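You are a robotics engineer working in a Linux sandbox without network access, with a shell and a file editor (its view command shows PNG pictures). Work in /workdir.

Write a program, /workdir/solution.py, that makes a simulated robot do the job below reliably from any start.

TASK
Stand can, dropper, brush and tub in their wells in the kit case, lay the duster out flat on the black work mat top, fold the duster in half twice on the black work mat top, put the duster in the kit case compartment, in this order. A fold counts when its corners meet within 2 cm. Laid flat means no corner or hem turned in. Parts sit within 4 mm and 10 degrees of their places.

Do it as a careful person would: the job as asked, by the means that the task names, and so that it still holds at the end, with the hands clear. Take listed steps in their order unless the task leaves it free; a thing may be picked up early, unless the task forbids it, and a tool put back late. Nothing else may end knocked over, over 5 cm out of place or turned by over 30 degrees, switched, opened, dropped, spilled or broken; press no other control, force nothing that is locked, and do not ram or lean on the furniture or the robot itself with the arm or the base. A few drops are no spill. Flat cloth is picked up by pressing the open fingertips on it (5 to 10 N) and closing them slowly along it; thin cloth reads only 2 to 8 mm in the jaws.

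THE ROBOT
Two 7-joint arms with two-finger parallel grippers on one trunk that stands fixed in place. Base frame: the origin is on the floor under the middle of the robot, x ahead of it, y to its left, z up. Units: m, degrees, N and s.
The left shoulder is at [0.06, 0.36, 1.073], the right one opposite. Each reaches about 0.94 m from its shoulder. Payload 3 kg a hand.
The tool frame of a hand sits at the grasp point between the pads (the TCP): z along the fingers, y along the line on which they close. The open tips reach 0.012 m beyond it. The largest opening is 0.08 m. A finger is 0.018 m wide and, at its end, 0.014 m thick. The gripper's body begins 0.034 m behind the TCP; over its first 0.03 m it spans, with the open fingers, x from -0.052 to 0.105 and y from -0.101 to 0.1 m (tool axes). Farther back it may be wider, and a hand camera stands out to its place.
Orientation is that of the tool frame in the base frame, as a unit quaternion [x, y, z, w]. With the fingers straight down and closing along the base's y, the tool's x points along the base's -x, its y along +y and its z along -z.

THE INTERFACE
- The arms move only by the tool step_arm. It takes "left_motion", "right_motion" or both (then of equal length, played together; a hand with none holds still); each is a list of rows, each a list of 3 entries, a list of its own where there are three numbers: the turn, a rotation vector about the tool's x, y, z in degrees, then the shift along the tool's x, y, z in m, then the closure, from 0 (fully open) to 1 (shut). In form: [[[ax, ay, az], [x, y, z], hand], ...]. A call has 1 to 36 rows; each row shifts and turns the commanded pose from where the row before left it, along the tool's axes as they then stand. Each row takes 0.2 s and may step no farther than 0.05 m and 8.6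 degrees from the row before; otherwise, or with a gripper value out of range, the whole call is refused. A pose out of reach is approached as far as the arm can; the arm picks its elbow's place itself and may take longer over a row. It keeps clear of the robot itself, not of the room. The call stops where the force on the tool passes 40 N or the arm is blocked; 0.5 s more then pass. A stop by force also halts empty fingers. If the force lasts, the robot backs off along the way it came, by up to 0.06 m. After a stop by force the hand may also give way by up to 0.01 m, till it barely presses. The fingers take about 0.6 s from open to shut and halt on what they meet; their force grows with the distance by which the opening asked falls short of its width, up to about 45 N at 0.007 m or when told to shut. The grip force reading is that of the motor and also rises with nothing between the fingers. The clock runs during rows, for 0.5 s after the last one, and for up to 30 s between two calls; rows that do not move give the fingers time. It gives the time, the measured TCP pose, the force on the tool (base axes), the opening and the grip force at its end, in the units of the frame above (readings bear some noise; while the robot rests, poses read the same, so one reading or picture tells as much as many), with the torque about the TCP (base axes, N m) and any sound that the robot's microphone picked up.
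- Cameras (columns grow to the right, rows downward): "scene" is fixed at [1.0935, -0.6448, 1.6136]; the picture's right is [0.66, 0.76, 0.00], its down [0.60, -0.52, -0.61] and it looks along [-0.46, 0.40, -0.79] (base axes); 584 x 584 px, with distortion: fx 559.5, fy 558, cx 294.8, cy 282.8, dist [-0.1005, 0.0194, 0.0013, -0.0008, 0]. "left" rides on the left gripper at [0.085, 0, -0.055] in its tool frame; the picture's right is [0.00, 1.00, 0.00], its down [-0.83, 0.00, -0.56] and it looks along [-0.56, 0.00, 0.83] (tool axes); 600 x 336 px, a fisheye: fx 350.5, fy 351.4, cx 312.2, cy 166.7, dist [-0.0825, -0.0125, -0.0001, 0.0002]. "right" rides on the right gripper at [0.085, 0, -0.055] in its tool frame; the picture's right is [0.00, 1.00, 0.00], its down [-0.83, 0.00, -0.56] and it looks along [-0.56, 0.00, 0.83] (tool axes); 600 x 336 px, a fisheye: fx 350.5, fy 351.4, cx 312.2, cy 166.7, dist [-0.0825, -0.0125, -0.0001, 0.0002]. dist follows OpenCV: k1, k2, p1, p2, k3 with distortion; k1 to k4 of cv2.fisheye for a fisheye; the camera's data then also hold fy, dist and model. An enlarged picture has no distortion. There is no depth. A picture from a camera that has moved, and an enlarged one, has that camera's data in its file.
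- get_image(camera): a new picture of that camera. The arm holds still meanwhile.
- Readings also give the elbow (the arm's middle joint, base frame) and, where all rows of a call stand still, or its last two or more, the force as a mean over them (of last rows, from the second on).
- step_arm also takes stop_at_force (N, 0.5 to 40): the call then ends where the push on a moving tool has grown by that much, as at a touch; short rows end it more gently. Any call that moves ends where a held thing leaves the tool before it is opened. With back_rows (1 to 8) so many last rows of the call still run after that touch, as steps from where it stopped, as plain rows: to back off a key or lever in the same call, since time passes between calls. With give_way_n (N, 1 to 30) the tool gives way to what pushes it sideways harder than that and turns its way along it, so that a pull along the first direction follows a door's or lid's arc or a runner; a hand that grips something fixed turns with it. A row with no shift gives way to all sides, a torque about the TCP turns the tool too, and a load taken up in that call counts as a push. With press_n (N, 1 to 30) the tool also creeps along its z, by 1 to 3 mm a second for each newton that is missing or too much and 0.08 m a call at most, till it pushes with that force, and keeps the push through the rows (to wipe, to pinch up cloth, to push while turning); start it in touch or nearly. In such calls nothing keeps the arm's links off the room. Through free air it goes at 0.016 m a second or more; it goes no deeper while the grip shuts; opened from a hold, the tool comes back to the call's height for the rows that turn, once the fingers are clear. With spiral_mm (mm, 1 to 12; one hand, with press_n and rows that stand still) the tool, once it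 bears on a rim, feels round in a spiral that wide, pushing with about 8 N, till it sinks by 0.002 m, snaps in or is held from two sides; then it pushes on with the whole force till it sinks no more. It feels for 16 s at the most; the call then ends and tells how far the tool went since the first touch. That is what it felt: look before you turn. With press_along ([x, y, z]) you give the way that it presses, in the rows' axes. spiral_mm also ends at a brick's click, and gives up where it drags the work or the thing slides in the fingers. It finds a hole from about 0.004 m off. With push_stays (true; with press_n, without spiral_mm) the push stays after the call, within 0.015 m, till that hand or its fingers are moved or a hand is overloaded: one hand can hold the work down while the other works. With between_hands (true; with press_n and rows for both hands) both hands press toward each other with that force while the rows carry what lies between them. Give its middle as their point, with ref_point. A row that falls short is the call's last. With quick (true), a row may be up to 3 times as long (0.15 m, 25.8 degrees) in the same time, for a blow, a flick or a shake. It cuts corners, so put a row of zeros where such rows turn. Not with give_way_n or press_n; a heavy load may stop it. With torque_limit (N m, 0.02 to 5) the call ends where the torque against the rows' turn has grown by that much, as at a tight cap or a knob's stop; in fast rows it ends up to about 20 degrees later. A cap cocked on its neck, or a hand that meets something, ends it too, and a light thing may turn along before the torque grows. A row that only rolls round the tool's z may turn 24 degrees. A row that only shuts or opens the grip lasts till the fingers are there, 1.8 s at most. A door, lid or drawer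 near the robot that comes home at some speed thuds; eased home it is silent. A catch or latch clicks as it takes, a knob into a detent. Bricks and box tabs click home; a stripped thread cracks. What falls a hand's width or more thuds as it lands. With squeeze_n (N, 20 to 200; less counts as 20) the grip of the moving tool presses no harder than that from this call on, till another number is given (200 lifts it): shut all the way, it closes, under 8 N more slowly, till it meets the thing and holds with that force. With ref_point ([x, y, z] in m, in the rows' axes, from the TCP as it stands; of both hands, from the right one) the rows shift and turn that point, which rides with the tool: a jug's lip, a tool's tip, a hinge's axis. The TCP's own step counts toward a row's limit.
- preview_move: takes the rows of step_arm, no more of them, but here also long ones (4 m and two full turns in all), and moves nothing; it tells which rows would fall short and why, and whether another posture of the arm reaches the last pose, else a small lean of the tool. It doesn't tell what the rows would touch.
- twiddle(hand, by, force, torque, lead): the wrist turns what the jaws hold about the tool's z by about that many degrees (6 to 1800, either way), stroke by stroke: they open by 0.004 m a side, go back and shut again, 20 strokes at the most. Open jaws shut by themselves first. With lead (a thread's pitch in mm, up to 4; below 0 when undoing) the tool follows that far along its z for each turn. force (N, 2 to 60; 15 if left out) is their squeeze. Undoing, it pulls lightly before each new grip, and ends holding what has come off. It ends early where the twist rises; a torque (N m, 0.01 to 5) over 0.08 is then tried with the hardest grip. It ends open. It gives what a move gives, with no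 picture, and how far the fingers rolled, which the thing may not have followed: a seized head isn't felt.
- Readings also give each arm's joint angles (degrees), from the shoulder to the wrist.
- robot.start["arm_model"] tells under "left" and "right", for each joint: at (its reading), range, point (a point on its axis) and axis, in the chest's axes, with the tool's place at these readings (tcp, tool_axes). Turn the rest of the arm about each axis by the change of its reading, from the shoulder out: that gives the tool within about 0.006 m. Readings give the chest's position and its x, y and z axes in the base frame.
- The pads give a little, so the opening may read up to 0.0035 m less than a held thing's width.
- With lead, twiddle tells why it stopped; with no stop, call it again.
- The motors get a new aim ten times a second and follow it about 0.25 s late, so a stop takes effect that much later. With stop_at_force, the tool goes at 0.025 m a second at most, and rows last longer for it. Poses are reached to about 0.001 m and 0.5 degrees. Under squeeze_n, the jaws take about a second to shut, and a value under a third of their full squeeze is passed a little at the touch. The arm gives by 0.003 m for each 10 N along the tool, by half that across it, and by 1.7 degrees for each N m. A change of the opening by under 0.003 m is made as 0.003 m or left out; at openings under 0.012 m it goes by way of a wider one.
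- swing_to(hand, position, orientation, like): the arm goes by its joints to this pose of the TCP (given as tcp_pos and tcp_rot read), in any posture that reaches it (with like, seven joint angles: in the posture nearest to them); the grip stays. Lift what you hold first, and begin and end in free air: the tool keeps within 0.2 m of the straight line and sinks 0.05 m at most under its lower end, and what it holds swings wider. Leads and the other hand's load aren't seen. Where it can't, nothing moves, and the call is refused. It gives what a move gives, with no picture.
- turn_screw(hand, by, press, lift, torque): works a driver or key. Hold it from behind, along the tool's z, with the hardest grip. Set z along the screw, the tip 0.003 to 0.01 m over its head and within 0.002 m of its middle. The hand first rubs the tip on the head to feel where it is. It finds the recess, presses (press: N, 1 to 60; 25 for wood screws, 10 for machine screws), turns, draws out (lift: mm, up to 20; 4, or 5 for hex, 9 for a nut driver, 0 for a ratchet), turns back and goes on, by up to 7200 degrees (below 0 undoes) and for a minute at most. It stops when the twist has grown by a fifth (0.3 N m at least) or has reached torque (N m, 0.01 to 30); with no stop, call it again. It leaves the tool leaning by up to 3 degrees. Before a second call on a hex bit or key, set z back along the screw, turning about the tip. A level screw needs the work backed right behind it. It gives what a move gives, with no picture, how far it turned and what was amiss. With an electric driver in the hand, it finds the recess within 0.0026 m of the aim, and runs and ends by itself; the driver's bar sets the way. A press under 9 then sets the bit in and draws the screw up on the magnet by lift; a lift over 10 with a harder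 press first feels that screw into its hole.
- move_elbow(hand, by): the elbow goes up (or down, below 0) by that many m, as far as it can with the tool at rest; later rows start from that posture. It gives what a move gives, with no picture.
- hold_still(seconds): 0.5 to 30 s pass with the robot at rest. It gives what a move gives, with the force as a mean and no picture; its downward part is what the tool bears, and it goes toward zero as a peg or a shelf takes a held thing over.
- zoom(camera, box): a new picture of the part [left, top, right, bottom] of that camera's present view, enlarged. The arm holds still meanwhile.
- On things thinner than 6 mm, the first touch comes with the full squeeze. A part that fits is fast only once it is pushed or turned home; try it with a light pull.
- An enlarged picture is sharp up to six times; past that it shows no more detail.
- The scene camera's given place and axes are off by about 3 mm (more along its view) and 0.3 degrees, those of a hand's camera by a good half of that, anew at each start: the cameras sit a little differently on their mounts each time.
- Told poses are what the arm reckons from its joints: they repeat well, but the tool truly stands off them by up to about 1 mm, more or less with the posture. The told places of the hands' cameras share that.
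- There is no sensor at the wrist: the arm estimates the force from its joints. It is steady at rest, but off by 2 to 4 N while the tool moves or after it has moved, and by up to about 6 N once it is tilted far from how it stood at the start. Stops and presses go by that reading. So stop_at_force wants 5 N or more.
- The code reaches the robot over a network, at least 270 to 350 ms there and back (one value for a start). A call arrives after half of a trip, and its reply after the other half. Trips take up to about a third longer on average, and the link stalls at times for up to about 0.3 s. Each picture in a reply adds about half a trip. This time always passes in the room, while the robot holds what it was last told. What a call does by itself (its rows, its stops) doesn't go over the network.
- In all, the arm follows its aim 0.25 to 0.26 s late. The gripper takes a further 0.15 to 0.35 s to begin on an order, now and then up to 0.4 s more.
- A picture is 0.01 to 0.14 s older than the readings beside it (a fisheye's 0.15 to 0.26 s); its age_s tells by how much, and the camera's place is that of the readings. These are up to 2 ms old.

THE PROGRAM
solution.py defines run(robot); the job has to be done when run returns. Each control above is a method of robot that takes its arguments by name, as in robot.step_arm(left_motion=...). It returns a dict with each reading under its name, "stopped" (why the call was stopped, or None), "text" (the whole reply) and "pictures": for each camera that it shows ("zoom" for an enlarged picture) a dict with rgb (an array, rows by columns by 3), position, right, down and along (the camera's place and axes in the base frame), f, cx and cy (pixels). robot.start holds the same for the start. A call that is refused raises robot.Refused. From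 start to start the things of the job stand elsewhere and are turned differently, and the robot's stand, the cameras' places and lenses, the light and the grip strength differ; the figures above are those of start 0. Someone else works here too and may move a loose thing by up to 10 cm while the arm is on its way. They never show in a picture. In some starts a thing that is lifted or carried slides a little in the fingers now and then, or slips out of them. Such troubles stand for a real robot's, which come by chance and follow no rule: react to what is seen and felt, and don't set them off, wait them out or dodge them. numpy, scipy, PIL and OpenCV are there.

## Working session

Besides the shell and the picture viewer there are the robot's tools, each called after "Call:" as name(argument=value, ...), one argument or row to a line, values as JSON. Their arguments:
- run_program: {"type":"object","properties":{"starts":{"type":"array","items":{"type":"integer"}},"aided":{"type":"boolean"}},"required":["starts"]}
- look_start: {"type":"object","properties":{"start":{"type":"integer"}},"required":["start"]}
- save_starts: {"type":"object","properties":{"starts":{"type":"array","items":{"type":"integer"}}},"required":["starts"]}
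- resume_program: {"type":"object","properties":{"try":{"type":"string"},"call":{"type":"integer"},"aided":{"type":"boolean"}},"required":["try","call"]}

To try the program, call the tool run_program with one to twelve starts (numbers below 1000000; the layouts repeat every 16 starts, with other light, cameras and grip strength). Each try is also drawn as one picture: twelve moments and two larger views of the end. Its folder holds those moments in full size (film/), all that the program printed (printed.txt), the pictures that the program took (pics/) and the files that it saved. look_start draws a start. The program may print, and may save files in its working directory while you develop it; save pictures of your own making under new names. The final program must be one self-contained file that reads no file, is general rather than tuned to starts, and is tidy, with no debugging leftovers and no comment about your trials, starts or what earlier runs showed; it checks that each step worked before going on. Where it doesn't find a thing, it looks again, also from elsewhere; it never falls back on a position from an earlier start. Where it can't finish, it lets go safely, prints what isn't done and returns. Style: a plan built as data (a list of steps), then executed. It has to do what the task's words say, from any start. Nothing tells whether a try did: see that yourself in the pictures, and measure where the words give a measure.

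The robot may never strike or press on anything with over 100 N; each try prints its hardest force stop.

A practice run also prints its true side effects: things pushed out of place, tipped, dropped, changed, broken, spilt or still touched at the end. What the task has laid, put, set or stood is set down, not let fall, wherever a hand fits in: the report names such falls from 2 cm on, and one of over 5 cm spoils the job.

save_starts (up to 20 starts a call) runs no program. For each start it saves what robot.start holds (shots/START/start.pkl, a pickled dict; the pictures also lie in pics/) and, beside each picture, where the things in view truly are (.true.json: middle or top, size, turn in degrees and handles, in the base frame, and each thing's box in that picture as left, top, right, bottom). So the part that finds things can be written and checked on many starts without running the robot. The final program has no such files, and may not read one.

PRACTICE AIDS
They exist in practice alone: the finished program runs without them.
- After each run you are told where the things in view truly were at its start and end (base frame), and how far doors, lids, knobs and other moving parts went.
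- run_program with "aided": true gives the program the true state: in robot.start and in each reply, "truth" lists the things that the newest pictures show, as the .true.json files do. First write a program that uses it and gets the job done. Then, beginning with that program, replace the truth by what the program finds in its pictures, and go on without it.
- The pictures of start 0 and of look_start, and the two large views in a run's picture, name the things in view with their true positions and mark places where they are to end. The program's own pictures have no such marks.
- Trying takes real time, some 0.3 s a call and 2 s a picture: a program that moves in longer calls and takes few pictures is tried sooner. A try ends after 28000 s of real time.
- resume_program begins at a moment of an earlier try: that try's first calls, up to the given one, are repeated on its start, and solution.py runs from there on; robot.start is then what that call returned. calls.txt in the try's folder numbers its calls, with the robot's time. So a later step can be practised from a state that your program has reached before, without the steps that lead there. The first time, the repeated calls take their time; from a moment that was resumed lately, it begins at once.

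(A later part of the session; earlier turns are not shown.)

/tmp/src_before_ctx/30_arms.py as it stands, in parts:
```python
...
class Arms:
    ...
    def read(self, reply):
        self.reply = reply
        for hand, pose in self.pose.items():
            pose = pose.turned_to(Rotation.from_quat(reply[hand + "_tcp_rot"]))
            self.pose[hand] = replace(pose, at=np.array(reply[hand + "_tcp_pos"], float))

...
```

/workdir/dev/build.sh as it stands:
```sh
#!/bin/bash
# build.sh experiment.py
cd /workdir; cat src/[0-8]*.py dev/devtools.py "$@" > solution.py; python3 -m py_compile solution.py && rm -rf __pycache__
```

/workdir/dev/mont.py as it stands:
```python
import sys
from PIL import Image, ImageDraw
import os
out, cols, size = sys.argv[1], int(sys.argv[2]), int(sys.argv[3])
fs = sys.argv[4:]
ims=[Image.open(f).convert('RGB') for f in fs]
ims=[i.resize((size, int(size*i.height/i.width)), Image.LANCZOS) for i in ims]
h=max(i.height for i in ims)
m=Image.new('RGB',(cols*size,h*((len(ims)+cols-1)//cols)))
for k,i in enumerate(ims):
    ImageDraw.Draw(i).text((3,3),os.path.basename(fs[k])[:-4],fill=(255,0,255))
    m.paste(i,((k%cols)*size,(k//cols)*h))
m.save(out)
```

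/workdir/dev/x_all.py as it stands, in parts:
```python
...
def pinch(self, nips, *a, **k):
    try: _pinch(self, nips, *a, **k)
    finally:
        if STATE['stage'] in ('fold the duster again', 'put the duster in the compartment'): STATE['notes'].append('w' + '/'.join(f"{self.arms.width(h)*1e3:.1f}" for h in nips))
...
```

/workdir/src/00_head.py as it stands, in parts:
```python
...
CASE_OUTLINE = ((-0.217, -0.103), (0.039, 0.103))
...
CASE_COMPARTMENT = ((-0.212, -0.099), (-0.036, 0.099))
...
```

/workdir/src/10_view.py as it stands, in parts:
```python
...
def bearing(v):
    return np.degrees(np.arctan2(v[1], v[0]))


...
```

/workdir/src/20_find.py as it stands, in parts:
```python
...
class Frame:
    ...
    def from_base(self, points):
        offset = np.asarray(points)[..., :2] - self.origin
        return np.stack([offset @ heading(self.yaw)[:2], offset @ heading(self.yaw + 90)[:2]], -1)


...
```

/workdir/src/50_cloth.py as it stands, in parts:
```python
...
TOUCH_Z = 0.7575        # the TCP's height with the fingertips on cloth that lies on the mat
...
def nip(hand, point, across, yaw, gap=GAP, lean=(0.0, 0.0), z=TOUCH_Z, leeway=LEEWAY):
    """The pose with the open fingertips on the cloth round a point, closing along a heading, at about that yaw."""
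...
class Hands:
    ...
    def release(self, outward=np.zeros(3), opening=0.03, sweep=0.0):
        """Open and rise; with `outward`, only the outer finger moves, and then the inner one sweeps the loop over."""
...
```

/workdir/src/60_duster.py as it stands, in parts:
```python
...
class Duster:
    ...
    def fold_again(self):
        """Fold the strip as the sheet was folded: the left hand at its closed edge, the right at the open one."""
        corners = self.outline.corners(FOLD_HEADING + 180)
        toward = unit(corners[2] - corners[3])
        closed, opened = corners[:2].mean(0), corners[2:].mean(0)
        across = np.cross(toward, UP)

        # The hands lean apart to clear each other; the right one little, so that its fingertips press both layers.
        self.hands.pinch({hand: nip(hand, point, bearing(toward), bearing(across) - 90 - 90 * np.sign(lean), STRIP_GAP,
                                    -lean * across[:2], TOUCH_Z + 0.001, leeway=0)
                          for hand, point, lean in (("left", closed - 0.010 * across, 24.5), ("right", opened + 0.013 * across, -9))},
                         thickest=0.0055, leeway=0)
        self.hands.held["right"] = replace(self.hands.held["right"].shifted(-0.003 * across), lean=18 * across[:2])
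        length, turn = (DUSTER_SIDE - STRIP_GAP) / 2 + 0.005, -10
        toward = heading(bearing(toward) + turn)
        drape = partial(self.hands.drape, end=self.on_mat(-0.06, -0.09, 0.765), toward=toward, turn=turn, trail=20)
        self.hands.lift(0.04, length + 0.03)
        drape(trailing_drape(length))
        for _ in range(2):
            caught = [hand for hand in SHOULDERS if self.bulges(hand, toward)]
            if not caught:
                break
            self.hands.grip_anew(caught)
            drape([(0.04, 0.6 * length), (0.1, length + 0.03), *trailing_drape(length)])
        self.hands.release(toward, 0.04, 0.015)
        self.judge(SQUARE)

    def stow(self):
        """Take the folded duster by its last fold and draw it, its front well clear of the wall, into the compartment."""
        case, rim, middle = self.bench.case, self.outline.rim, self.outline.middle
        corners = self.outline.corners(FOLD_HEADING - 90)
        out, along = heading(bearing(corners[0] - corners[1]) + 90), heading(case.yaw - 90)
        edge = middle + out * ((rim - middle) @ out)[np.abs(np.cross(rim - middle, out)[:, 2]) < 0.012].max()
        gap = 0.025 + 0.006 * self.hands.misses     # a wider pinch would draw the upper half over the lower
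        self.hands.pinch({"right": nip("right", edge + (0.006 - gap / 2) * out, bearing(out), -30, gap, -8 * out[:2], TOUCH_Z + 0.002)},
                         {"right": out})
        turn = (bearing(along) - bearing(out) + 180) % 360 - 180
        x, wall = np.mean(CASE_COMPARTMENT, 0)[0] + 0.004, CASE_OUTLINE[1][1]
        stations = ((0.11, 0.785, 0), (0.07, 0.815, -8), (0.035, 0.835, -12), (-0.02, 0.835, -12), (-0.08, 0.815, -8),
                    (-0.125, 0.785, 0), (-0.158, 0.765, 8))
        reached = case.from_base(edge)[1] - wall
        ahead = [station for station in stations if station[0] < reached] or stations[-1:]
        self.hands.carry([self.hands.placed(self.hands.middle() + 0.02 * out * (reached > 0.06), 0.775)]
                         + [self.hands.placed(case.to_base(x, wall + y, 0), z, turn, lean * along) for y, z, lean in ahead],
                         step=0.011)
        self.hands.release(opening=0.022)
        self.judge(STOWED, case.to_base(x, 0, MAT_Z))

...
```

Call:
resume_program(
  try="070_start15",
  call=148,
  aided=true,
)

```text
start 15: the program ran to its end; ended at 361 s after 18 calls; force stops 0; side effects: none; picture: runs/085_start15/film.png
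truly, at the start (base frame, m): spray can middle [0.836, -0.36, 0.794], turned -116.0 degrees; oil dropper middle [0.583, -0.36, 0.777], turned -171.0 degrees; dusting brush middle [0.677, -0.369, 0.785], turned 157.0 degrees; swab tub middle [0.757, -0.357, 0.779], turned -82.0 degrees; duster middle [0.677, 0.149, 0.756], its own corners [[0.595, 0.242, 0.746], [0.57, 0.06, 0.745], [0.78, 0.056, 0.745], [0.787, 0.236, 0.745]], 54% lying open; black work mat top top [0.73, -0.145, 0.742], turned -90.0 degrees; kit case compartment top [0.675, -0.517, 0.744], turned -90.0 degrees; rag dish middle [0.679, 0.148, 0.751], turned -92.0 degrees; new battery middle [0.62, 0.288, 0.771], turned -82.0 degrees; thick lens middle [0.718, 0.36, 0.85], turned -90.0 degrees; reflector cup middle [0.718, 0.36, 0.833], turned -90.0 degrees; lantern head middle [0.718, 0.36, 0.825], turned -90.0 degrees; kit case middle [0.71, -0.517, 0.757], turned -90.0 degrees; lantern body middle [0.718, 0.36, 0.769], turned -90.0 degrees; scrap tray middle [0.862, 0.26, 0.755], turned -90.0 degrees
truly, at the end (base frame, m): spray can middle [0.801, -0.446, 0.798], turned -115.0 degrees; oil dropper middle [0.8, -0.491, 0.781], turned -110.0 degrees; dusting brush middle [0.801, -0.532, 0.789], turned -173.0 degrees; swab tub middle [0.802, -0.585, 0.783], turned -23.0 degrees; duster middle [0.687, -0.523, 0.749], its own corners [[0.748, -0.458, 0.747], [0.751, -0.457, 0.745], [0.743, -0.453, 0.747], [0.737, -0.451, 0.751]], 26% lying open; black work mat top top [0.73, -0.145, 0.742], turned -90.0 degrees; kit case compartment top [0.676, -0.518, 0.744], turned -90.0 degrees; new battery middle [0.62, 0.288, 0.771], turned -82.0 degrees; thick lens middle [0.718, 0.36, 0.85], turned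 -90.0 degrees; reflector cup middle [0.718, 0.36, 0.833], turned -90.0 degrees; lantern head middle [0.718, 0.36, 0.825], turned -90.0 degrees; rag dish middle [0.679, 0.148, 0.751], turned -92.0 degrees; lantern body middle [0.718, 0.36, 0.769], turned -90.0 degrees; scrap tray middle [0.862, 0.26, 0.755], turned -90.0 degrees
 w11.2/g31/z757.2 [8,4,0,5] [-9,-9,0,3] | pushed [3,4,4,3]
 w3.6/g7/z830.9 [7,6,0,-2] [-8,-9,0,1] |  w4.2/g9/z767.1 [6,4,0,-2] [-14,-8,0,-3] | [[6,0],[3,-6],[-5,0],[-4,5]]14 [[3,-4],[6,-3],[-2,2],[-7,5]]16 4 0.254
```

```bash
cd /workdir; python3 dev/mont.py /tmp/m.png 4 380 $(ls runs/084_start1/pics/*zoom.png | tail -7) runs/084_start1/pics/186_zoom.png $(ls runs/085_start15/pics/*zoom.png | tail -7) runs/085_start15/pics/186_zoom.png; grep '^#' runs/085_start15/log.txt | cut -c1-200
```

```text
#1 zoom camera=right,box=[180, 15, 451, 286]
#2 t=336.1 real=7 r11   | r [0.6643,-0.2496,0.782] F[0.4,-0.1,0.7] w0.0371 g0.0 J[-7,38,16,113,-16,29,57]
#3 t=338.5 real=10 r4,stop_at_force=7   | r [0.6638,-0.2493,0.7596] F[-0.1,-0.3,-1.3] w0.0371 g0.1 J[-6,41,15,112,-17,27,58]
#4 t=342.0 real=17 r13,press_n=7,press_along=[0.0005276913005891476, -0.054987832118210074, 0.9984868851721743]   | r [0.6759,-0.2362,0.7572] F[-0.2,-3.9,5.1] w0.0112 g30.8 J[-4,43,15,109,-17,28,58]
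#5 zoom camera=scene,box=[164, 240, 270, 347]
#6 zoom camera=right,box=[178, 70, 444, 336]
#7 t=347.6 real=32 r18   | r [0.6782,-0.3792,0.8309] F[-0.8,-0.5,-3.2] w0.0036 g6.9 J[-43,42,40,110,-9,40,-3]
#8 zoom camera=scene,box=[141, 177, 243, 278]
#9 zoom camera=right,box=[170, 69, 437, 336]
#10 t=353.4 real=48 r20   | r [0.682,-0.5592,0.7671] F[-0.7,3.0,5.7] w0.0042 g8.6 J[-37,47,20,101,-24,36,-3]
#11 zoom camera=scene,box=[118, 166, 205, 253]
#12 zoom camera=right,box=[179, 70, 445, 336]
#13 t=357.5 real=58 r11   | r [0.6816,-0.5825,0.8647] F[0.2,0.6,-1.6] w0.03 g0.0 J[-42,37,25,102,-20,46,-8]
#14 t=360.3 real=60 l10,r10   | l [0.5203,0.2496,1.0398] F[0.9,0.2,1.0] w0.0402 g0.0 J[12,-11,1,136,0,55,-77] | r [0.4907,-0.5171,1.1279] F[0.0,0.4,-0.7] w0.04 g0.0 J[-52,-20,28,129,10,69,-28]
#15 zoom camera=right,box=[175, 15, 446, 286]
```

View /tmp/m.png

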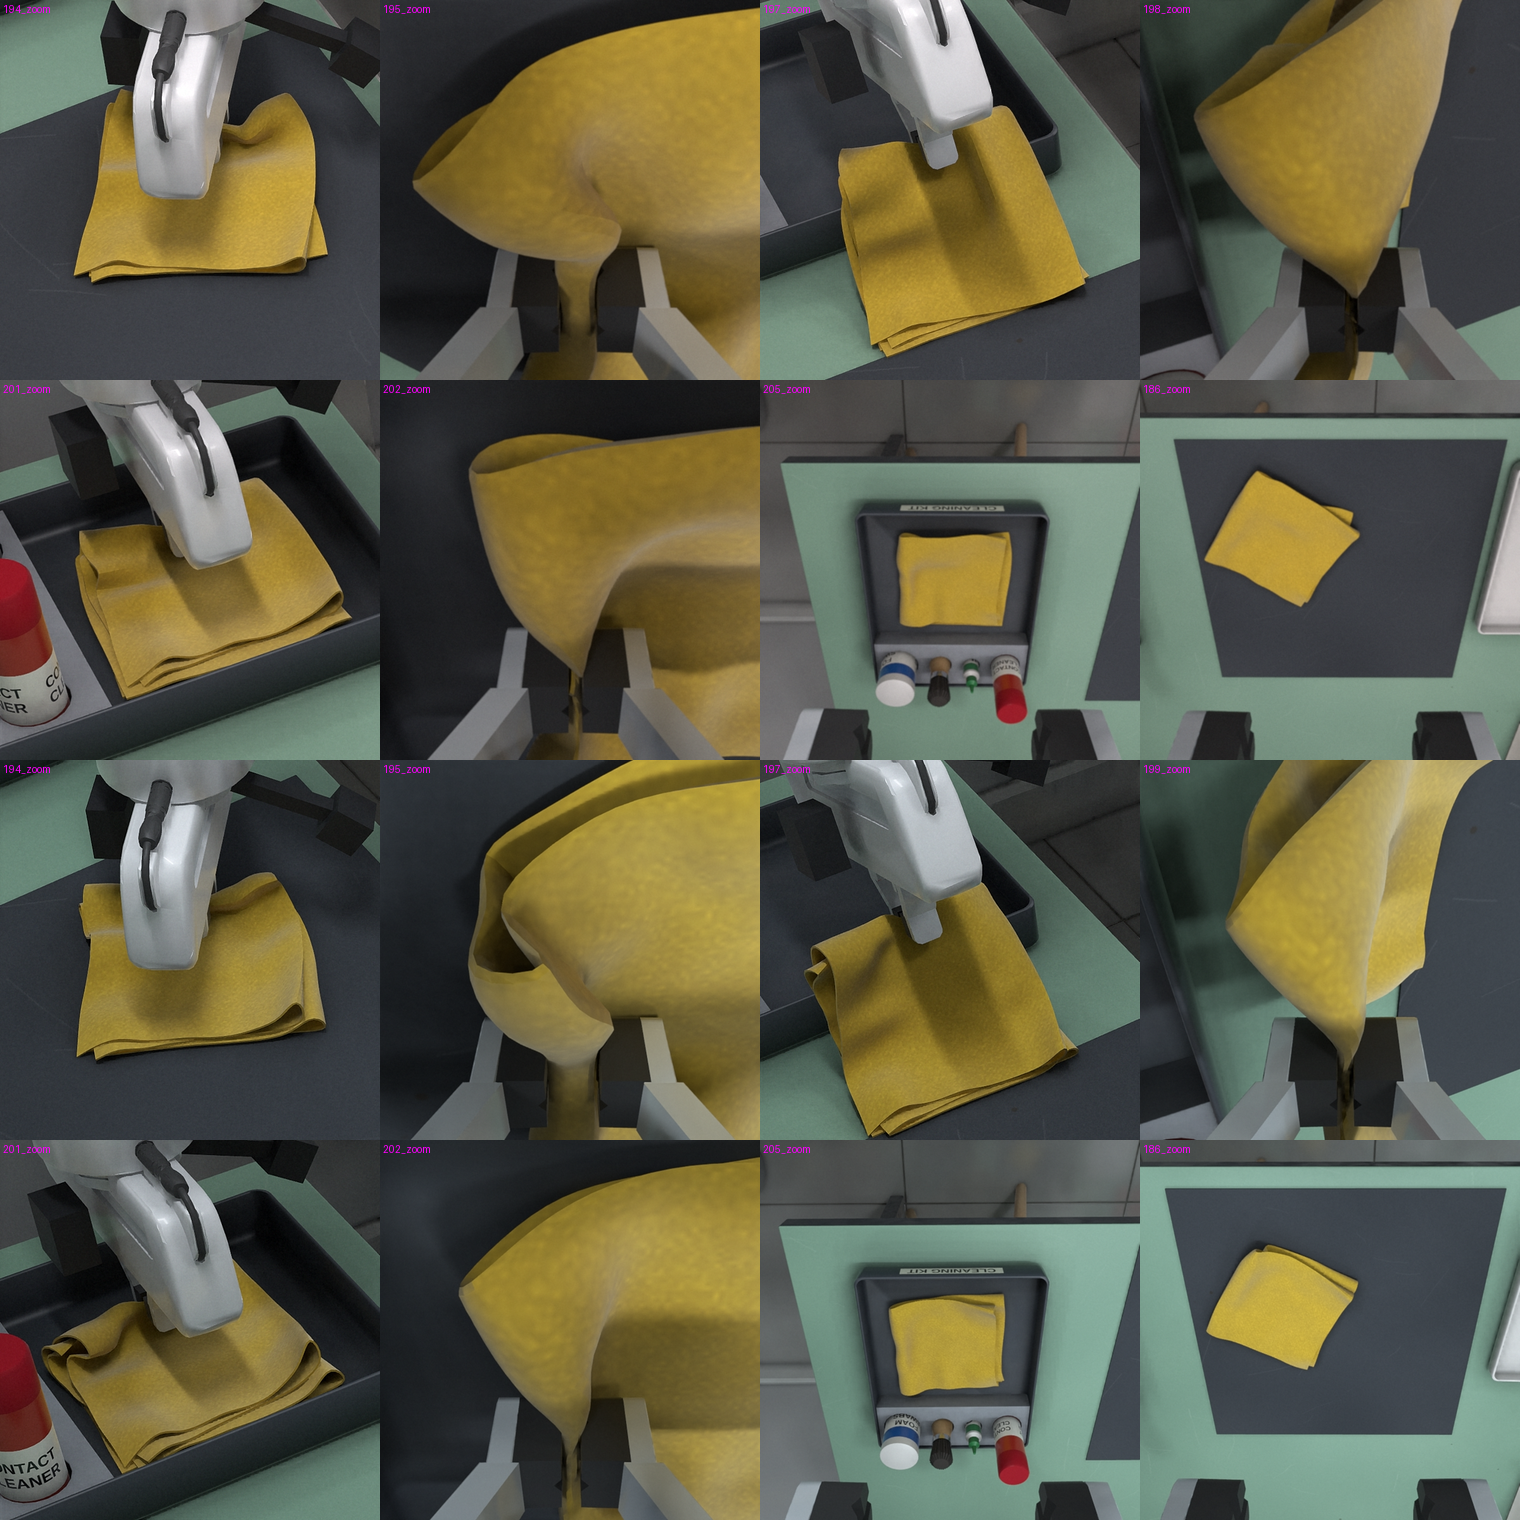

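```bash
cd /workdir && grep -n "def within" -A6 src/*.py; grep -n "^CASE_" src/*.py; python3 - <<'EOF'
p='src/60_duster.py'; s=open(p).read()
s=s.replace('''        # The hands lean apart to clear each other; the right one little, so that its fingertips press both layers.
''','''        # The hands lean apart to clear each other; the right one stands well in, so that it presses both layers.
''')
s=s.replace('("right", opened + 0.013 * across, -9))','("right", opened + 0.021 * across, -7))')
a=s.index('        gap = 0.025 + 0.006 * self.hands.misses'); b=s.index('        reached = case.from_base(edge)')
s=s[:a]+'''        gap = 0.036 + 0.004 * self.hands.misses

        # The hand stands almost upright, so that its inner finger pins all the layers while the outer one slides.
        self.hands.pinch({"right": nip("right", edge + (0.004 - gap / 2) * out, bearing(out), -30, gap, -3 * out[:2], TOUCH_Z + 0.002)},
                         {"right": out})
        turn = (bearing(along) - bearing(out) + 180) % 360 - 180
        x, wall = np.mean(CASE_COMPARTMENT, 0)[0] - 0.005, CASE_OUTLINE[1][1]
        stations = ((0.11, 0.785, -5), (0.07, 0.815, -13), (0.035, 0.835, -17), (-0.02, 0.835, -17), (-0.08, 0.815, -13),
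                    (-0.112, 0.785, -5), (-0.145, 0.765, 3))
'''+s[b:]
s=s.replace("self.hands.release(opening=0.022)","self.hands.release(along, sweep=0.008)")
open(p,'w').write(s)
EOF
cat > /tmp/probe.py <<'EOF'
PROBE = True
EOF
bash dev/build.sh dev/x_all.py /tmp/probe.py; python3 dev/mock2.py 1 2>&1 | tail -3
```

```text
src/20_find.py:44:def within(xy, box, margin=0.0):
src/20_find.py-45-    return ((xy >= np.add(box[0], margin)) & (xy <= np.subtract(box[1], margin))).all(-1)
src/20_find.py-46-
src/20_find.py-47-
src/20_find.py-48-def match_pattern(view, image, z, pattern, radius, yaws, step):
src/20_find.py-49-    """The frame at which a level pattern (values and mask over its own x, y) fits an image best, and the fit."""
src/20_find.py-50-    plane = grid(np.subtract(RIGHT_RANGE[0], radius), np.add(RIGHT_RANGE[1], radius), step, z)
src/00_head.py:27:CASE_FLOOR_Z, CASE_BLOCK_Z, CASE_RIM_Z = 0.744, 0.7695, 0.774
src/00_head.py:28:CASE_OUTLINE = ((-0.217, -0.103), (0.039, 0.103))
src/00_head.py:29:CASE_BLOCK = ((-0.035, -0.099), (0.035, 0.099))
src/00_head.py:30:CASE_COMPARTMENT = ((-0.212, -0.099), (-0.036, 0.099))
fold_once 3
fold_again 4
stow 5
```

Call:
run_program(
  starts=[208,209,211,212,213,215,216,217,218,219,220,223],
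  aided=true,
)

```text
start 208: the program ran to its end; ended at 366 s after 166 calls; force stops 0; side effects: none; picture: runs/086_start208/film.png
truly, at the start (base frame, m): spray can middle [0.677, -0.42, 0.794], turned 55.0 degrees; oil dropper middle [0.837, -0.4, 0.777], turned 15.0 degrees; dusting brush middle [0.759, -0.408, 0.785], turned 17.0 degrees; swab tub middle [0.906, -0.482, 0.779], turned 120.0 degrees; duster middle [0.677, 0.079, 0.756], its own corners [[0.595, 0.172, 0.746], [0.572, -0.01, 0.745], [0.782, -0.013, 0.745], [0.787, 0.168, 0.745]], 54% lying open; black work mat top top [0.73, -0.195, 0.742], turned -90.0 degrees; kit case compartment top [0.675, -0.567, 0.744], turned -90.0 degrees; rag dish middle [0.68, 0.079, 0.751], turned -91.0 degrees; new battery middle [0.62, 0.238, 0.771], turned -82.0 degrees; thick lens middle [0.718, 0.31, 0.85], turned -90.0 degrees; reflector cup middle [0.718, 0.31, 0.833], turned -90.0 degrees; lantern head middle [0.718, 0.31, 0.825], turned -90.0 degrees; lantern body middle [0.718, 0.31, 0.769], turned -90.0 degrees; sponge middle [0.2, -0.72, 0.776]; scrap tray middle [0.862, 0.21, 0.755], turned -90.0 degrees; kit case middle [0.71, -0.567, 0.757], turned -90.0 degrees
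truly, at the end (base frame, m): spray can middle [0.8, -0.497, 0.798], turned 56.0 degrees; oil dropper middle [0.8, -0.542, 0.781], turned 65.0 degrees; dusting brush middle [0.8, -0.583, 0.789], turned 74.0 degrees; swab tub middle [0.799, -0.637, 0.783], turned -170.0 degrees; duster middle [0.671, -0.566, 0.749], its own corners [[0.736, -0.505, 0.747], [0.734, -0.5, 0.745], [0.73, -0.497, 0.747], [0.729, -0.501, 0.749]], 27% lying open; black work mat top top [0.73, -0.195, 0.742], turned -90.0 degrees; kit case compartment top [0.675, -0.567, 0.744], turned -90.0 degrees; thick lens middle [0.718, 0.31, 0.85], turned -90.0 degrees; kit case middle [0.71, -0.568, 0.757], turned -90.0 degrees; lantern head middle [0.718, 0.31, 0.825], turned -90.0 degrees; new battery middle [0.62, 0.238, 0.771], turned -82.0 degrees; lantern body middle [0.718, 0.31, 0.769], turned -90.0 degrees
all done
f1 [5,0][2,2] w3.6/4.2 f2 12 [[-1,4],[-5,1],[-1,-6],[7,1]] w11.4 end 10

start 209: the program ran to its end; ended at 508 s after 234 calls; force stops 7, the hardest at 76 N; side effects: none; picture: runs/086_start209/film.png
truly, at the start (base frame, m): spray can middle [0.773, -0.356, 0.794], turned -177.0 degrees; oil dropper middle [0.687, -0.364, 0.777], turned 154.0 degrees; dusting brush middle [0.614, -0.33, 0.786], turned 77.0 degrees; swab tub middle [0.942, -0.356, 0.779], turned -161.0 degrees; duster middle [0.738, 0.13, 0.756], its own corners [[0.653, 0.221, 0.746], [0.634, 0.039, 0.745], [0.844, 0.04, 0.745], [0.845, 0.221, 0.745]], 54% lying open; black work mat top top [0.78, -0.145, 0.742], turned -90.0 degrees; kit case compartment top [0.725, -0.517, 0.744], turned -90.0 degrees
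truly, at the end (base frame, m): spray can middle [0.85, -0.444, 0.798], turned -178.0 degrees; oil dropper middle [0.851, -0.49, 0.781], turned -137.0 degrees; dusting brush middle [0.851, -0.531, 0.789], turned 117.0 degrees; swab tub middle [0.849, -0.586, 0.783], turned -78.0 degrees; duster middle [0.824, -0.136, 0.763], its own corners [[0.853, -0.111, 0.746], [0.829, -0.166, 0.743], [0.79, -0.151, 0.743], [0.81, -0.137, 0.743]], 22% lying open; black work mat top top [0.78, -0.145, 0.742], turned -90.0 degrees; kit case compartment top [0.726, -0.517, 0.744], turned -90.0 degrees; thick lens middle [0.768, 0.36, 0.85], turned -90.0 degrees; reflector cup middle [0.768, 0.36, 0.833], turned -90.0 degrees; new battery middle [0.67, 0.288, 0.771], turned -82.0 degrees; lantern head middle [0.768, 0.36, 0.825], turned -90.0 degrees; kit case middle [0.761, -0.517, 0.757], turned -90.0 degrees; sponge middle [0.25, -0.67, 0.776]; lantern body middle [0.768, 0.36, 0.769], turned -90.0 degrees
stand the tub in its well: stopped in row 4 (right hand): the held thing left the tool
fold the duster again: the left arm fell short
fold the duster again: the right arm fell short
fold the duster again: the right arm fell short
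open the duster out on the mat: e tool passed its limit at 76 N (the readings are from after the stop)
open the duster out on the mat: e tool passed its limit at 40 N (the readings are from after the stop)
open the duster out on the mat: e tool passed its limit at 40 N (the readings are from after the stop)
open the duster out on the mat: e tool passed its limit at 40 N (the readings are from after the stop)
open the duster out on the mat: e tool passed its limit at 40 N (the readings are from after the stop)
open the duster out on the mat: e tool passed its limit at 40 N (the readings are from after the stop)
open the duster out on the mat: e tool passed its limit at 40 N (the readings are from after the stop)
not done: open the duster out on the mat; lay the duster flat; fold the duster once; fold the duster again; put the duster in the compartment
f1 [3,2][6,4] w60.3/58.3 f1 [3,2][6,4] w3.5/3.5 f1 [32,39][42,-1]

start 211: the program ran to its end; ended at 372 s after 168 calls; force stops 0; side effects: none; picture: runs/086_start211/film.png
truly, at the start (base frame, m): spray can middle [0.933, -0.355, 0.794], turned -153.0 degrees; oil dropper middle [0.583, -0.359, 0.777], turned -29.0 degrees; dusting brush middle [0.645, -0.38, 0.785], turned -97.0 degrees; swab tub middle [0.722, -0.35, 0.779], turned -81.0 degrees; duster middle [0.676, 0.133, 0.756], its own corners [[0.591, 0.223, 0.746], [0.574, 0.04, 0.745], [0.784, 0.044, 0.745], [0.783, 0.225, 0.745]], 55% lying open; black work mat top top [0.73, -0.145, 0.742], turned -90.0 degrees; kit case compartment top [0.675, -0.517, 0.744], turned -90.0 degrees; rag dish middle [0.679, 0.133, 0.751], turned -89.0 degrees; new battery middle [0.62, 0.288, 0.771], turned -82.0 degrees; thick lens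 middle [0.718, 0.36, 0.85], turned -90.0 degrees; reflector cup middle [0.718, 0.36, 0.833], turned -90.0 degrees; lantern head middle [0.718, 0.36, 0.825], turned -90.0 degrees; kit case middle [0.71, -0.517, 0.757], turned -90.0 degrees
truly, at the end (base frame, m): spray can middle [0.8, -0.445, 0.798], turned -143.0 degrees; oil dropper middle [0.8, -0.492, 0.781], turned 31.0 degrees; dusting brush middle [0.799, -0.532, 0.789], turned -66.0 degrees; swab tub middle [0.8, -0.585, 0.783], turned -41.0 degrees; duster middle [0.67, -0.517, 0.749], its own corners [[0.743, -0.459, 0.745], [0.735, -0.46, 0.745], [0.733, -0.458, 0.747], [0.728, -0.449, 0.749]], 26% lying open; black work mat top top [0.73, -0.145, 0.742], turned -90.0 degrees; kit case compartment top [0.676, -0.518, 0.744], turned -90.0 degrees; thick lens middle [0.718, 0.36, 0.85], turned -90.0 degrees; reflector cup middle [0.718, 0.36, 0.833], turned -90.0 degrees; lantern head middle [0.718, 0.36, 0.825], turned -90.0 degrees; kit case middle [0.711, -0.518, 0.757], turned -90.0 degrees; new battery middle [0.62, 0.288, 0.771], turned -82.0 degrees; lantern body middle [0.718, 0.36, 0.769], turned -90.0 degrees; sponge middle [0.2, -0.67, 0.776]
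all done
f1 [4,3][2,3] w3.8/3.4 f2 28 [[-7,12],[-6,2],[3,-14],[9,0]] w8.6 end 18

start 212: the program ran to its end; ended at 489 s after 217 calls; force stops 0; side effects: none; picture: runs/086_start212/film.png
truly, at the start (base frame, m): spray can middle [0.896, -0.428, 0.794], turned 105.0 degrees; oil dropper middle [0.709, -0.367, 0.777], turned 77.0 degrees; dusting brush middle [0.78, -0.343, 0.785], turned 126.0 degrees; swab tub middle [0.847, -0.353, 0.779], turned 93.0 degrees; duster middle [0.672, 0.145, 0.756], its own corners [[0.592, 0.24, 0.746], [0.564, 0.058, 0.745], [0.774, 0.051, 0.745], [0.784, 0.231, 0.745]], 54% lying open; black work mat top top [0.73, -0.145, 0.742], turned -90.0 degrees; kit case compartment top [0.675, -0.517, 0.744], turned -90.0 degrees; rag dish middle [0.674, 0.145, 0.751], turned -92.0 degrees; new battery middle [0.62, 0.288, 0.771], turned -82.0 degrees; sponge middle [0.2, -0.67, 0.776]; kit case middle [0.71, -0.517, 0.757], turned -90.0 degrees; thick lens middle [0.718, 0.36, 0.85], turned -90.0 degrees
truly, at the end (base frame, m): spray can middle [0.8, -0.446, 0.798], turned 114.0 degrees; oil dropper middle [0.8, -0.49, 0.781], turned 166.0 degrees; dusting brush middle [0.798, -0.531, 0.789], turned -174.0 degrees; swab tub middle [0.8, -0.586, 0.783], turned 132.0 degrees; duster middle [0.665, -0.52, 0.749], its own corners [[0.734, -0.453, 0.745], [0.72, -0.452, 0.747], [0.725, -0.452, 0.745], [0.719, -0.463, 0.764]], 27% lying open; black work mat top top [0.73, -0.145, 0.742], turned -90.0 degrees; kit case compartment top [0.675, -0.517, 0.744], turned -90.0 degrees; thick lens middle [0.718, 0.36, 0.85], turned -90.0 degrees; reflector cup middle [0.718, 0.36, 0.833], turned -90.0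 degrees; lantern head middle [0.718, 0.36, 0.825], turned -90.0 degrees; light puck middle [0.718, 0.36, 0.826], turned -90.0 degrees; kit case middle [0.71, -0.517, 0.757], turned -90.0 degrees; new battery middle [0.62, 0.288, 0.771], turned -82.0 degrees; lantern body middle [0.718, 0.36, 0.769], turned -90.0 degrees; sponge middle [0.2, -0.67, 0.776]
lay the duster flat: it does not look right
all done
f1 [-17,-5][2,0] w3.1/3.9 bulge right 26 bulge right 28 f2 26 [[10,1],[-3,1],[1,-2],[-8,-1]] w3.5 end 26

start 213: the program ran to its end; ended at 932 s after 389 calls; force stops 0; side effects: none; picture: runs/086_start213/film.png
truly, at the start (base frame, m): spray can middle [0.881, -0.376, 0.794], turned 160.0 degrees; oil dropper middle [0.586, -0.354, 0.777], turned 40.0 degrees; dusting brush middle [0.667, -0.329, 0.786], turned -104.0 degrees; swab tub middle [0.732, -0.362, 0.779], turned -95.0 degrees; duster middle [0.668, 0.14, 0.756], its own corners [[0.582, 0.23, 0.746], [0.566, 0.047, 0.745], [0.776, 0.052, 0.745], [0.774, 0.233, 0.745]], 54% lying open; black work mat top top [0.73, -0.145, 0.742], turned -90.0 degrees; kit case compartment top [0.675, -0.517, 0.744], turned -90.0 degrees; rag dish middle [0.67, 0.14, 0.751], turned -89.0 degrees; kit case middle [0.71, -0.517, 0.757], turned -90.0 degrees; new battery middle [0.62, 0.288, 0.771], turned -82.0 degrees; thick lens middle [0.718, 0.36, 0.85], turned -90.0 degrees; reflector cup middle [0.718, 0.36, 0.833], turned -90.0 degrees; lantern head middle [0.718, 0.36, 0.825], turned -90.0 degrees
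truly, at the end (base frame, m): spray can middle [0.8, -0.445, 0.798], turned 159.0 degrees; oil dropper middle [0.8, -0.491, 0.781], turned 103.0 degrees; dusting brush middle [0.8, -0.532, 0.789], turned -73.0 degrees; swab tub middle [0.801, -0.585, 0.783], turned -55.0 degrees; duster middle [0.672, -0.134, 0.744], its own corners [[0.555, -0.002, 0.741], [0.567, -0.271, 0.743], [0.81, -0.259, 0.743], [0.792, 0.001, 0.743]], 96% lying open; black work mat top top [0.73, -0.145, 0.742], turned -90.0 degrees; kit case compartment top [0.675, -0.517, 0.744], turned -90.0 degrees; thick lens middle [0.718, 0.36, 0.85], turned -90.0 degrees; reflector cup middle [0.718, 0.36, 0.833], turned -90.0 degrees; lantern head middle [0.718, 0.36, 0.825], turned -90.0 degrees; kit case middle [0.71, -0.517, 0.757], turned -90.0 degrees; new battery middle [0.62, 0.288, 0.771], turned -82.0 degrees; lantern body middle [0.718, 0.36, 0.769], turned -90.0 degrees; sponge middle [0.2, -0.67, 0.776]
lay the duster flat: it does not look right
lay the duster flat: it does not look right
lay the duster flat: it does not look right
lay the duster flat: it does not look right
lay the duster flat: it does not look right
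lay the duster flat: it does not look right
lay the duster flat: it does not look right
lay the duster flat: it does not look right
not done: open the duster out on the mat; lay the duster flat; fold the duster once; fold the duster again; put the duster in the compartment

start 215: the program ran to its end; ended at 395 s after 169 calls; force stops 0; side effects: none; picture: runs/086_start215/film.png
truly, at the start (base frame, m): spray can middle [0.898, -0.437, 0.794], turned -59.0 degrees; oil dropper middle [0.555, -0.325, 0.777], turned 127.0 degrees; dusting brush middle [0.614, -0.372, 0.785], turned -38.0 degrees; swab tub middle [0.821, -0.338, 0.779], turned 123.0 degrees; duster middle [0.67, 0.126, 0.756], its own corners [[0.59, 0.221, 0.746], [0.562, 0.039, 0.745], [0.772, 0.032, 0.745], [0.782, 0.213, 0.745]], 54% lying open; black work mat top top [0.73, -0.145, 0.742], turned -90.0 degrees; kit case compartment top [0.675, -0.517, 0.744], turned -90.0 degrees; rag dish middle [0.672, 0.126, 0.751], turned -92.0 degrees; kit case middle [0.71, -0.517, 0.757], turned -90.0 degrees; new battery middle [0.62, 0.288, 0.771], turned -82.0 degrees
truly, at the end (base frame, m): spray can middle [0.8, -0.447, 0.798], turned -59.0 degrees; oil dropper middle [0.8, -0.492, 0.781], turned -173.0 degrees; dusting brush middle [0.8, -0.532, 0.789], turned 4.0 degrees; swab tub middle [0.799, -0.586, 0.783], turned 152.0 degrees; duster middle [0.673, -0.519, 0.749], its own corners [[0.741, -0.458, 0.747], [0.738, -0.459, 0.745], [0.736, -0.457, 0.747], [0.736, -0.456, 0.748]], 26% lying open; black work mat top top [0.73, -0.145, 0.742], turned -90.0 degrees; kit case compartment top [0.675, -0.517, 0.744], turned -90.0 degrees; thick lens middle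 [0.718, 0.36, 0.85], turned -90.0 degrees; reflector cup middle [0.718, 0.36, 0.833], turned -90.0 degrees; lantern head middle [0.718, 0.36, 0.825], turned -90.0 degrees; light puck middle [0.718, 0.36, 0.826], turned -90.0 degrees; kit case middle [0.71, -0.518, 0.757], turned -90.0 degrees; new battery middle [0.62, 0.288, 0.771], turned -82.0 degrees; lantern body middle [0.718, 0.36, 0.769], turned -90.0 degrees; sponge middle [0.2, -0.67, 0.776]
all done
f1 [8,3][3,1] w3.8/4.5 f2 14 [[1,3],[-6,1],[-3,-7],[7,3]] w3.7 end 5

start 216: the program ran to its end; ended at 359 s after 167 calls; force stops 0; side effects: none; picture: runs/086_start216/film.png
truly, at the start (base frame, m): spray can middle [0.843, -0.365, 0.794], turned -91.0 degrees; oil dropper middle [0.934, -0.329, 0.777], turned 92.0 degrees; dusting brush middle [0.694, -0.348, 0.785], turned 26.0 degrees; swab tub middle [0.785, -0.347, 0.779], turned -89.0 degrees; duster middle [0.676, 0.139, 0.756], its own corners [[0.595, 0.234, 0.746], [0.568, 0.053, 0.745], [0.778, 0.045, 0.745], [0.787, 0.226, 0.745]], 54% lying open; black work mat top top [0.73, -0.145, 0.742], turned -90.0 degrees; kit case compartment top [0.675, -0.517, 0.744], turned -90.0 degrees; kit case middle [0.71, -0.517, 0.757], turned -90.0 degrees; rag dish middle [0.678, 0.139, 0.751], turned -92.0 degrees; new battery middle [0.62, 0.288, 0.771], turned -82.0 degrees; thick lens middle [0.718, 0.36, 0.85], turned -90.0 degrees; reflector cup middle [0.718, 0.36, 0.833], turned -90.0 degrees; lantern head middle [0.718, 0.36, 0.825], turned -90.0 degrees
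truly, at the end (base frame, m): spray can middle [0.799, -0.446, 0.798], turned -91.0 degrees; oil dropper middle [0.799, -0.492, 0.781], turned 171.0 degrees; dusting brush middle [0.799, -0.532, 0.789], turned 56.0 degrees; swab tub middle [0.799, -0.587, 0.783], turned -80.0 degrees; duster middle [0.661, -0.517, 0.749], its own corners [[0.719, -0.445, 0.745], [0.719, -0.451, 0.745], [0.704, -0.438, 0.747], [0.712, -0.446, 0.747]], 27% lying open; black work mat top top [0.73, -0.145, 0.742], turned -90.0 degrees; kit case compartment top [0.674, -0.518, 0.744], turned -90.0 degrees; thick lens middle [0.718, 0.36, 0.85], turned -90.0 degrees; reflector cup middle [0.718, 0.36, 0.833], turned -90.0 degrees; lantern head middle [0.718, 0.36, 0.825], turned -90.0 degrees; kit case middle [0.709, -0.518, 0.757], turned -90.0 degrees; new battery middle [0.62, 0.288, 0.771], turned -82.0 degrees; lantern body middle [0.718, 0.36, 0.769], turned -90.0 degrees; sponge middle [0.2, -0.67, 0.776]
all done
f1 [7,2][2,3] w3.2/4.3 f2 19 [[0,4],[-8,5],[2,-11],[6,3]] w6.8 end 20

start 217: the program ran to its end; ended at 430 s after 205 calls; force stops 0; side effects: none; picture: runs/086_start217/film.png
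truly, at the start (base frame, m): spray can middle [0.809, -0.418, 0.794], turned -125.0 degrees; oil dropper middle [0.656, -0.413, 0.777], turned 51.0 degrees; dusting brush middle [0.703, -0.395, 0.785], turned -10.0 degrees; swab tub middle [0.919, -0.41, 0.779], turned 49.0 degrees; duster middle [0.673, 0.102, 0.756], its own corners [[0.594, 0.198, 0.746], [0.564, 0.017, 0.745], [0.774, 0.006, 0.745], [0.786, 0.187, 0.745]], 54% lying open; black work mat top top [0.73, -0.195, 0.742], turned -90.0 degrees; kit case compartment top [0.675, -0.567, 0.744], turned -90.0 degrees; new battery middle [0.62, 0.238, 0.771], turned -82.0 degrees; rag dish middle [0.676, 0.102, 0.751], turned -93.0 degrees
truly, at the end (base frame, m): spray can middle [0.801, -0.495, 0.798], turned -124.0 degrees; oil dropper middle [0.799, -0.541, 0.781], turned 111.0 degrees; dusting brush middle [0.799, -0.58, 0.789], turned 33.0 degrees; swab tub middle [0.8, -0.635, 0.783], turned 89.0 degrees; duster middle [0.664, -0.566, 0.749], its own corners [[0.726, -0.496, 0.75], [0.725, -0.498, 0.745], [0.718, -0.494, 0.747], [0.721, -0.498, 0.747]], 27% lying open; black work mat top top [0.73, -0.195, 0.742], turned -90.0 degrees; kit case compartment top [0.675, -0.567, 0.744], turned -90.0 degrees; thick lens middle [0.718, 0.31, 0.85], turned -90.0 degrees; kit case middle [0.71, -0.567, 0.757], turned -90.0 degrees; lantern head middle [0.718, 0.31, 0.825], turned -90.0 degrees; new battery middle [0.62, 0.238, 0.771], turned -82.0 degrees; lantern body middle [0.718, 0.31, 0.769], turned -90.0 degrees
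stand the can in its well: stopped in row 4 (right hand): the held thing left the tool
all done
f1 [5,4][2,2] w3.4/4.4 f2 14 [[1,1],[-8,2],[0,-8],[6,4]] w10.5 end 9

start 218: the program ran to its end; ended at 346 s after 165 calls; force stops 0; side effects: none; picture: runs/086_start218/film.png
truly, at the start (base frame, m): spray can middle [0.74, -0.37, 0.794], turned -71.0 degrees; oil dropper middle [0.909, -0.355, 0.777], turned -5.0 degrees; dusting brush middle [0.658, -0.367, 0.785], turned 4.0 degrees; swab tub middle [0.585, -0.333, 0.78], turned -92.0 degrees; duster middle [0.673, 0.13, 0.756], its own corners [[0.594, 0.225, 0.746], [0.565, 0.044, 0.745], [0.775, 0.035, 0.745], [0.786, 0.216, 0.745]], 54% lying open; black work mat top top [0.73, -0.145, 0.742], turned -90.0 degrees; kit case compartment top [0.675, -0.517, 0.744], turned -90.0 degrees; rag dish middle [0.676, 0.13, 0.751], turned -93.0 degrees; new battery middle [0.62, 0.288, 0.771], turned -82.0 degrees; thick lens middle [0.718, 0.36, 0.85], turned -90.0 degrees; reflector cup middle [0.718, 0.36, 0.833], turned -90.0 degrees; lantern head middle [0.718, 0.36, 0.825], turned -90.0 degrees; kit case middle [0.71, -0.517, 0.757], turned -90.0 degrees; lantern body middle [0.718, 0.36, 0.769], turned -90.0 degrees; sponge middle [0.2, -0.67, 0.776]
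truly, at the end (base frame, m): spray can middle [0.8, -0.445, 0.798], turned -70.0 degrees; oil dropper middle [0.8, -0.491, 0.781], turned 56.0 degrees; dusting brush middle [0.799, -0.53, 0.789], turned 40.0 degrees; swab tub middle [0.8, -0.585, 0.783], turned -51.0 degrees; duster middle [0.67, -0.514, 0.748], its own corners [[0.735, -0.453, 0.745], [0.734, -0.446, 0.745], [0.724, -0.443, 0.749], [0.726, -0.448, 0.748]], 27% lying open; black work mat top top [0.73, -0.145, 0.742], turned -90.0 degrees; kit case compartment top [0.675, -0.517, 0.744], turned -90.0 degrees; thick lens middle [0.718, 0.36, 0.85], turned -90.0 degrees; reflector cup middle [0.718, 0.36, 0.833], turned -90.0 degrees; lantern head middle [0.718, 0.36, 0.825], turned -90.0 degrees; kit case middle [0.71, -0.517, 0.757], turned -90.0 degrees; new battery middle [0.62, 0.288, 0.771], turned -82.0 degrees; lantern body middle [0.718, 0.36, 0.769], turned -90.0 degrees; sponge middle [0.2, -0.67, 0.776]
all done
f1 [8,3][2,2] w3.5/4.6 f2 14 [[-1,4],[-7,2],[2,-7],[7,1]] w10.9 end 15

start 219: the program ran to its end; ended at 435 s after 201 calls; force stops 0; side effects: none; picture: runs/086_start219/film.png
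truly, at the start (base frame, m): spray can middle [0.803, -0.343, 0.794], turned 94.0 degrees; oil dropper middle [0.587, -0.369, 0.777], turned 26.0 degrees; dusting brush middle [0.918, -0.423, 0.785], turned -123.0 degrees; swab tub middle [0.673, -0.357, 0.779], turned 119.0 degrees; duster middle [0.677, 0.127, 0.756], its own corners [[0.593, 0.218, 0.746], [0.572, 0.036, 0.745], [0.783, 0.036, 0.745], [0.785, 0.217, 0.745]], 52% lying open; black work mat top top [0.73, -0.145, 0.742], turned -90.0 degrees; kit case compartment top [0.675, -0.517, 0.744], turned -90.0 degrees; sponge middle [0.2, -0.67, 0.776]; rechargeable cell middle [0.16, -0.855, 0.771], turned 175.0 degrees; cell tray middle [0.125, -0.885, 0.767], turned 180.0 degrees; rag dish middle [0.679, 0.127, 0.751], turned -90.0 degrees; thick lens middle [0.718, 0.36, 0.85], turned -90.0 degrees; reflector cup middle [0.718, 0.36, 0.833], turned -90.0 degrees; lantern head middle [0.718, 0.36, 0.825], turned -90.0 degrees; new battery middle [0.62, 0.288, 0.771], turned -82.0 degrees; scrap tray middle [0.862, 0.26, 0.755], turned -90.0 degrees
truly, at the end (base frame, m): spray can middle [0.799, -0.446, 0.798], turned 89.0 degrees; oil dropper middle [0.798, -0.492, 0.781], turned 57.0 degrees; dusting brush middle [0.798, -0.533, 0.789], turned -53.0 degrees; swab tub middle [0.797, -0.586, 0.783], turned 158.0 degrees; duster middle [0.678, -0.514, 0.749], its own corners [[0.752, -0.461, 0.745], [0.743, -0.451, 0.745], [0.739, -0.449, 0.747], [0.744, -0.457, 0.746]], 27% lying open; black work mat top top [0.73, -0.145, 0.742], turned -90.0 degrees; kit case compartment top [0.674, -0.517, 0.744], turned -90.0 degrees; thick lens middle [0.718, 0.36, 0.85], turned -90.0 degrees; reflector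 cup middle [0.718, 0.36, 0.833], turned -90.0 degrees; lantern head middle [0.718, 0.36, 0.825], turned -90.0 degrees; kit case middle [0.709, -0.518, 0.757], turned -90.0 degrees; new battery middle [0.62, 0.288, 0.771], turned -82.0 degrees; lantern body middle [0.718, 0.36, 0.769], turned -90.0 degrees; sponge middle [0.2, -0.67, 0.776]
stand the can in its well: stopped in row 5 (right hand): the held thing left the tool
all done
f1 [9,0][2,1] w3.5/4.1 f2 18 [[1,4],[-8,2],[-2,-7],[9,1]] w10.8 end 18

start 220: the program ran to its end; ended at 528 s after 284 calls; force stops 0; side effects: none; picture: runs/086_start220/film.png
truly, at the start (base frame, m): spray can middle [0.795, -0.376, 0.794], turned -94.0 degrees; oil dropper middle [0.859, -0.375, 0.777], turned 65.0 degrees; dusting brush middle [0.942, -0.28, 0.785], turned 164.0 degrees; swab tub middle [0.664, -0.358, 0.779], turned -119.0 degrees; duster middle [0.677, 0.145, 0.756], its own corners [[0.593, 0.236, 0.746], [0.573, 0.054, 0.745], [0.783, 0.055, 0.745], [0.786, 0.236, 0.745]], 52% lying open; black work mat top top [0.73, -0.145, 0.742], turned -90.0 degrees; kit case compartment top [0.675, -0.517, 0.744], turned -90.0 degrees; rag dish middle [0.68, 0.145, 0.751], turned -90.0 degrees; new battery middle [0.62, 0.288, 0.771], turned -82.0 degrees; thick lens middle [0.718, 0.36, 0.85], turned -90.0 degrees; kit case middle [0.71, -0.517, 0.757], turned -90.0 degrees; reflector cup middle [0.718, 0.36, 0.833], turned -90.0 degrees; lantern head middle [0.718, 0.36, 0.825], turned -90.0 degrees
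truly, at the end (base frame, m): spray can middle [0.8, -0.446, 0.798], turned -94.0 degrees; oil dropper middle [0.798, -0.491, 0.781], turned -145.0 degrees; dusting brush middle [0.992, -0.277, 0.754], turned -88.0 degrees; swab tub middle [0.664, -0.358, 0.779], turned -119.0 degrees; duster middle [0.677, 0.145, 0.756], its own corners [[0.593, 0.236, 0.746], [0.573, 0.054, 0.745], [0.783, 0.055, 0.745], [0.786, 0.236, 0.745]], 52% lying open; black work mat top top [0.73, -0.145, 0.742], turned -90.0 degrees; kit case compartment top [0.675, -0.517, 0.744], turned -90.0 degrees; thick lens middle [0.718, 0.36, 0.85], turned -90.0 degrees; reflector cup middle [0.718, 0.36, 0.833], turned -90.0 degrees; lantern head middle [0.718, 0.36, 0.825], turned -90.0 degrees; kit case middle [0.71, -0.517, 0.757], turned -90.0 degrees; new battery middle [0.62, 0.288, 0.771], turned -82.0 degrees; lantern body middle [0.718, 0.36, 0.769], turned -90.0 degrees; sponge middle [0.2, -0.67, 0.776]
stand the brush in its well: stopped in row 6 (right hand): the held thing left the tool
stand the brush in its well: there is no room to take the brush
stand the brush in its well: there is no room to take the brush
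stand the brush in its well: there is no room to take the brush
stand the brush in its well: there is no room to take the brush
stand the brush in its well: there is no room to take the brush
stand the brush in its well: there is no room to take the brush
stand the brush in its well: there is no room to take the brush
stand the brush in its well: there is no room to take the brush
stand the brush in its well: there is no room to take the brush
stand the brush in its well: there is no room to take the brush
stand the brush in its well: there is no room to take the brush
stand the brush in its well: there is no room to take the brush
stand the brush in its well: there is no room to take the brush
stand the brush in its well: there is no room to take the brush
stand the brush in its well: there is no room to take the brush
not done: stand the brush in its well; stand the tub in its well; open the duster out on the mat; lay the duster flat; fold the duster once; fold the duster again; put the duster in the compartment

start 223: the program ran to its end; ended at 375 s after 165 calls; force stops 0; side effects: none; picture: runs/086_start223/film.png
truly, at the start (base frame, m): spray can middle [0.836, -0.36, 0.794], turned -116.0 degrees; oil dropper middle [0.583, -0.36, 0.777], turned -171.0 degrees; dusting brush middle [0.677, -0.369, 0.785], turned 157.0 degrees; swab tub middle [0.757, -0.357, 0.779], turned -82.0 degrees; duster middle [0.677, 0.149, 0.756], its own corners [[0.595, 0.242, 0.746], [0.57, 0.06, 0.745], [0.78, 0.056, 0.745], [0.787, 0.236, 0.745]], 54% lying open; black work mat top top [0.73, -0.145, 0.742], turned -90.0 degrees; kit case compartment top [0.675, -0.517, 0.744], turned -90.0 degrees; rag dish middle [0.679, 0.148, 0.751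], turned -92.0 degrees; new battery middle [0.62, 0.288, 0.771], turned -82.0 degrees; thick lens middle [0.718, 0.36, 0.85], turned -90.0 degrees; reflector cup middle [0.718, 0.36, 0.833], turned -90.0 degrees; lantern head middle [0.718, 0.36, 0.825], turned -90.0 degrees; kit case middle [0.71, -0.517, 0.757], turned -90.0 degrees; scrap tray middle [0.862, 0.26, 0.755], turned -90.0 degrees; lantern body middle [0.718, 0.36, 0.769], turned -90.0 degrees; sponge middle [0.2, -0.67, 0.776]
truly, at the end (base frame, m): spray can middle [0.801, -0.445, 0.798], turned -116.0 degrees; oil dropper middle [0.8, -0.49, 0.781], turned -111.0 degrees; dusting brush middle [0.8, -0.531, 0.789], turned -173.0 degrees; swab tub middle [0.8, -0.584, 0.783], turned -23.0 degrees; duster middle [0.669, -0.517, 0.75], its own corners [[0.747, -0.461, 0.745], [0.738, -0.461, 0.745], [0.713, -0.444, 0.75], [0.722, -0.444, 0.748]], 28% lying open; black work mat top top [0.73, -0.145, 0.742], turned -90.0 degrees; kit case compartment top [0.675, -0.517, 0.744], turned -90.0 degrees; thick lens middle [0.718, 0.36, 0.85], turned -90.0 degrees; reflector cup middle [0.718, 0.36, 0.833], turned -90.0 degrees; lantern head middle [0.718, 0.36, 0.825], turned -90.0 degrees; kit case middle [0.71, -0.517, 0.757], turned -90.0 degrees; new battery middle [0.62, 0.288, 0.771], turned -82.0 degrees; lantern body middle [0.718, 0.36, 0.769], turned -90.0 degrees; sponge middle [0.2, -0.67, 0.776]
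all done
f1 [4,4][6,4] w3.3/3.3 f2 36 [[-2,10],[-18,8],[4,-14],[16,-4]] w8.4 end 38
```

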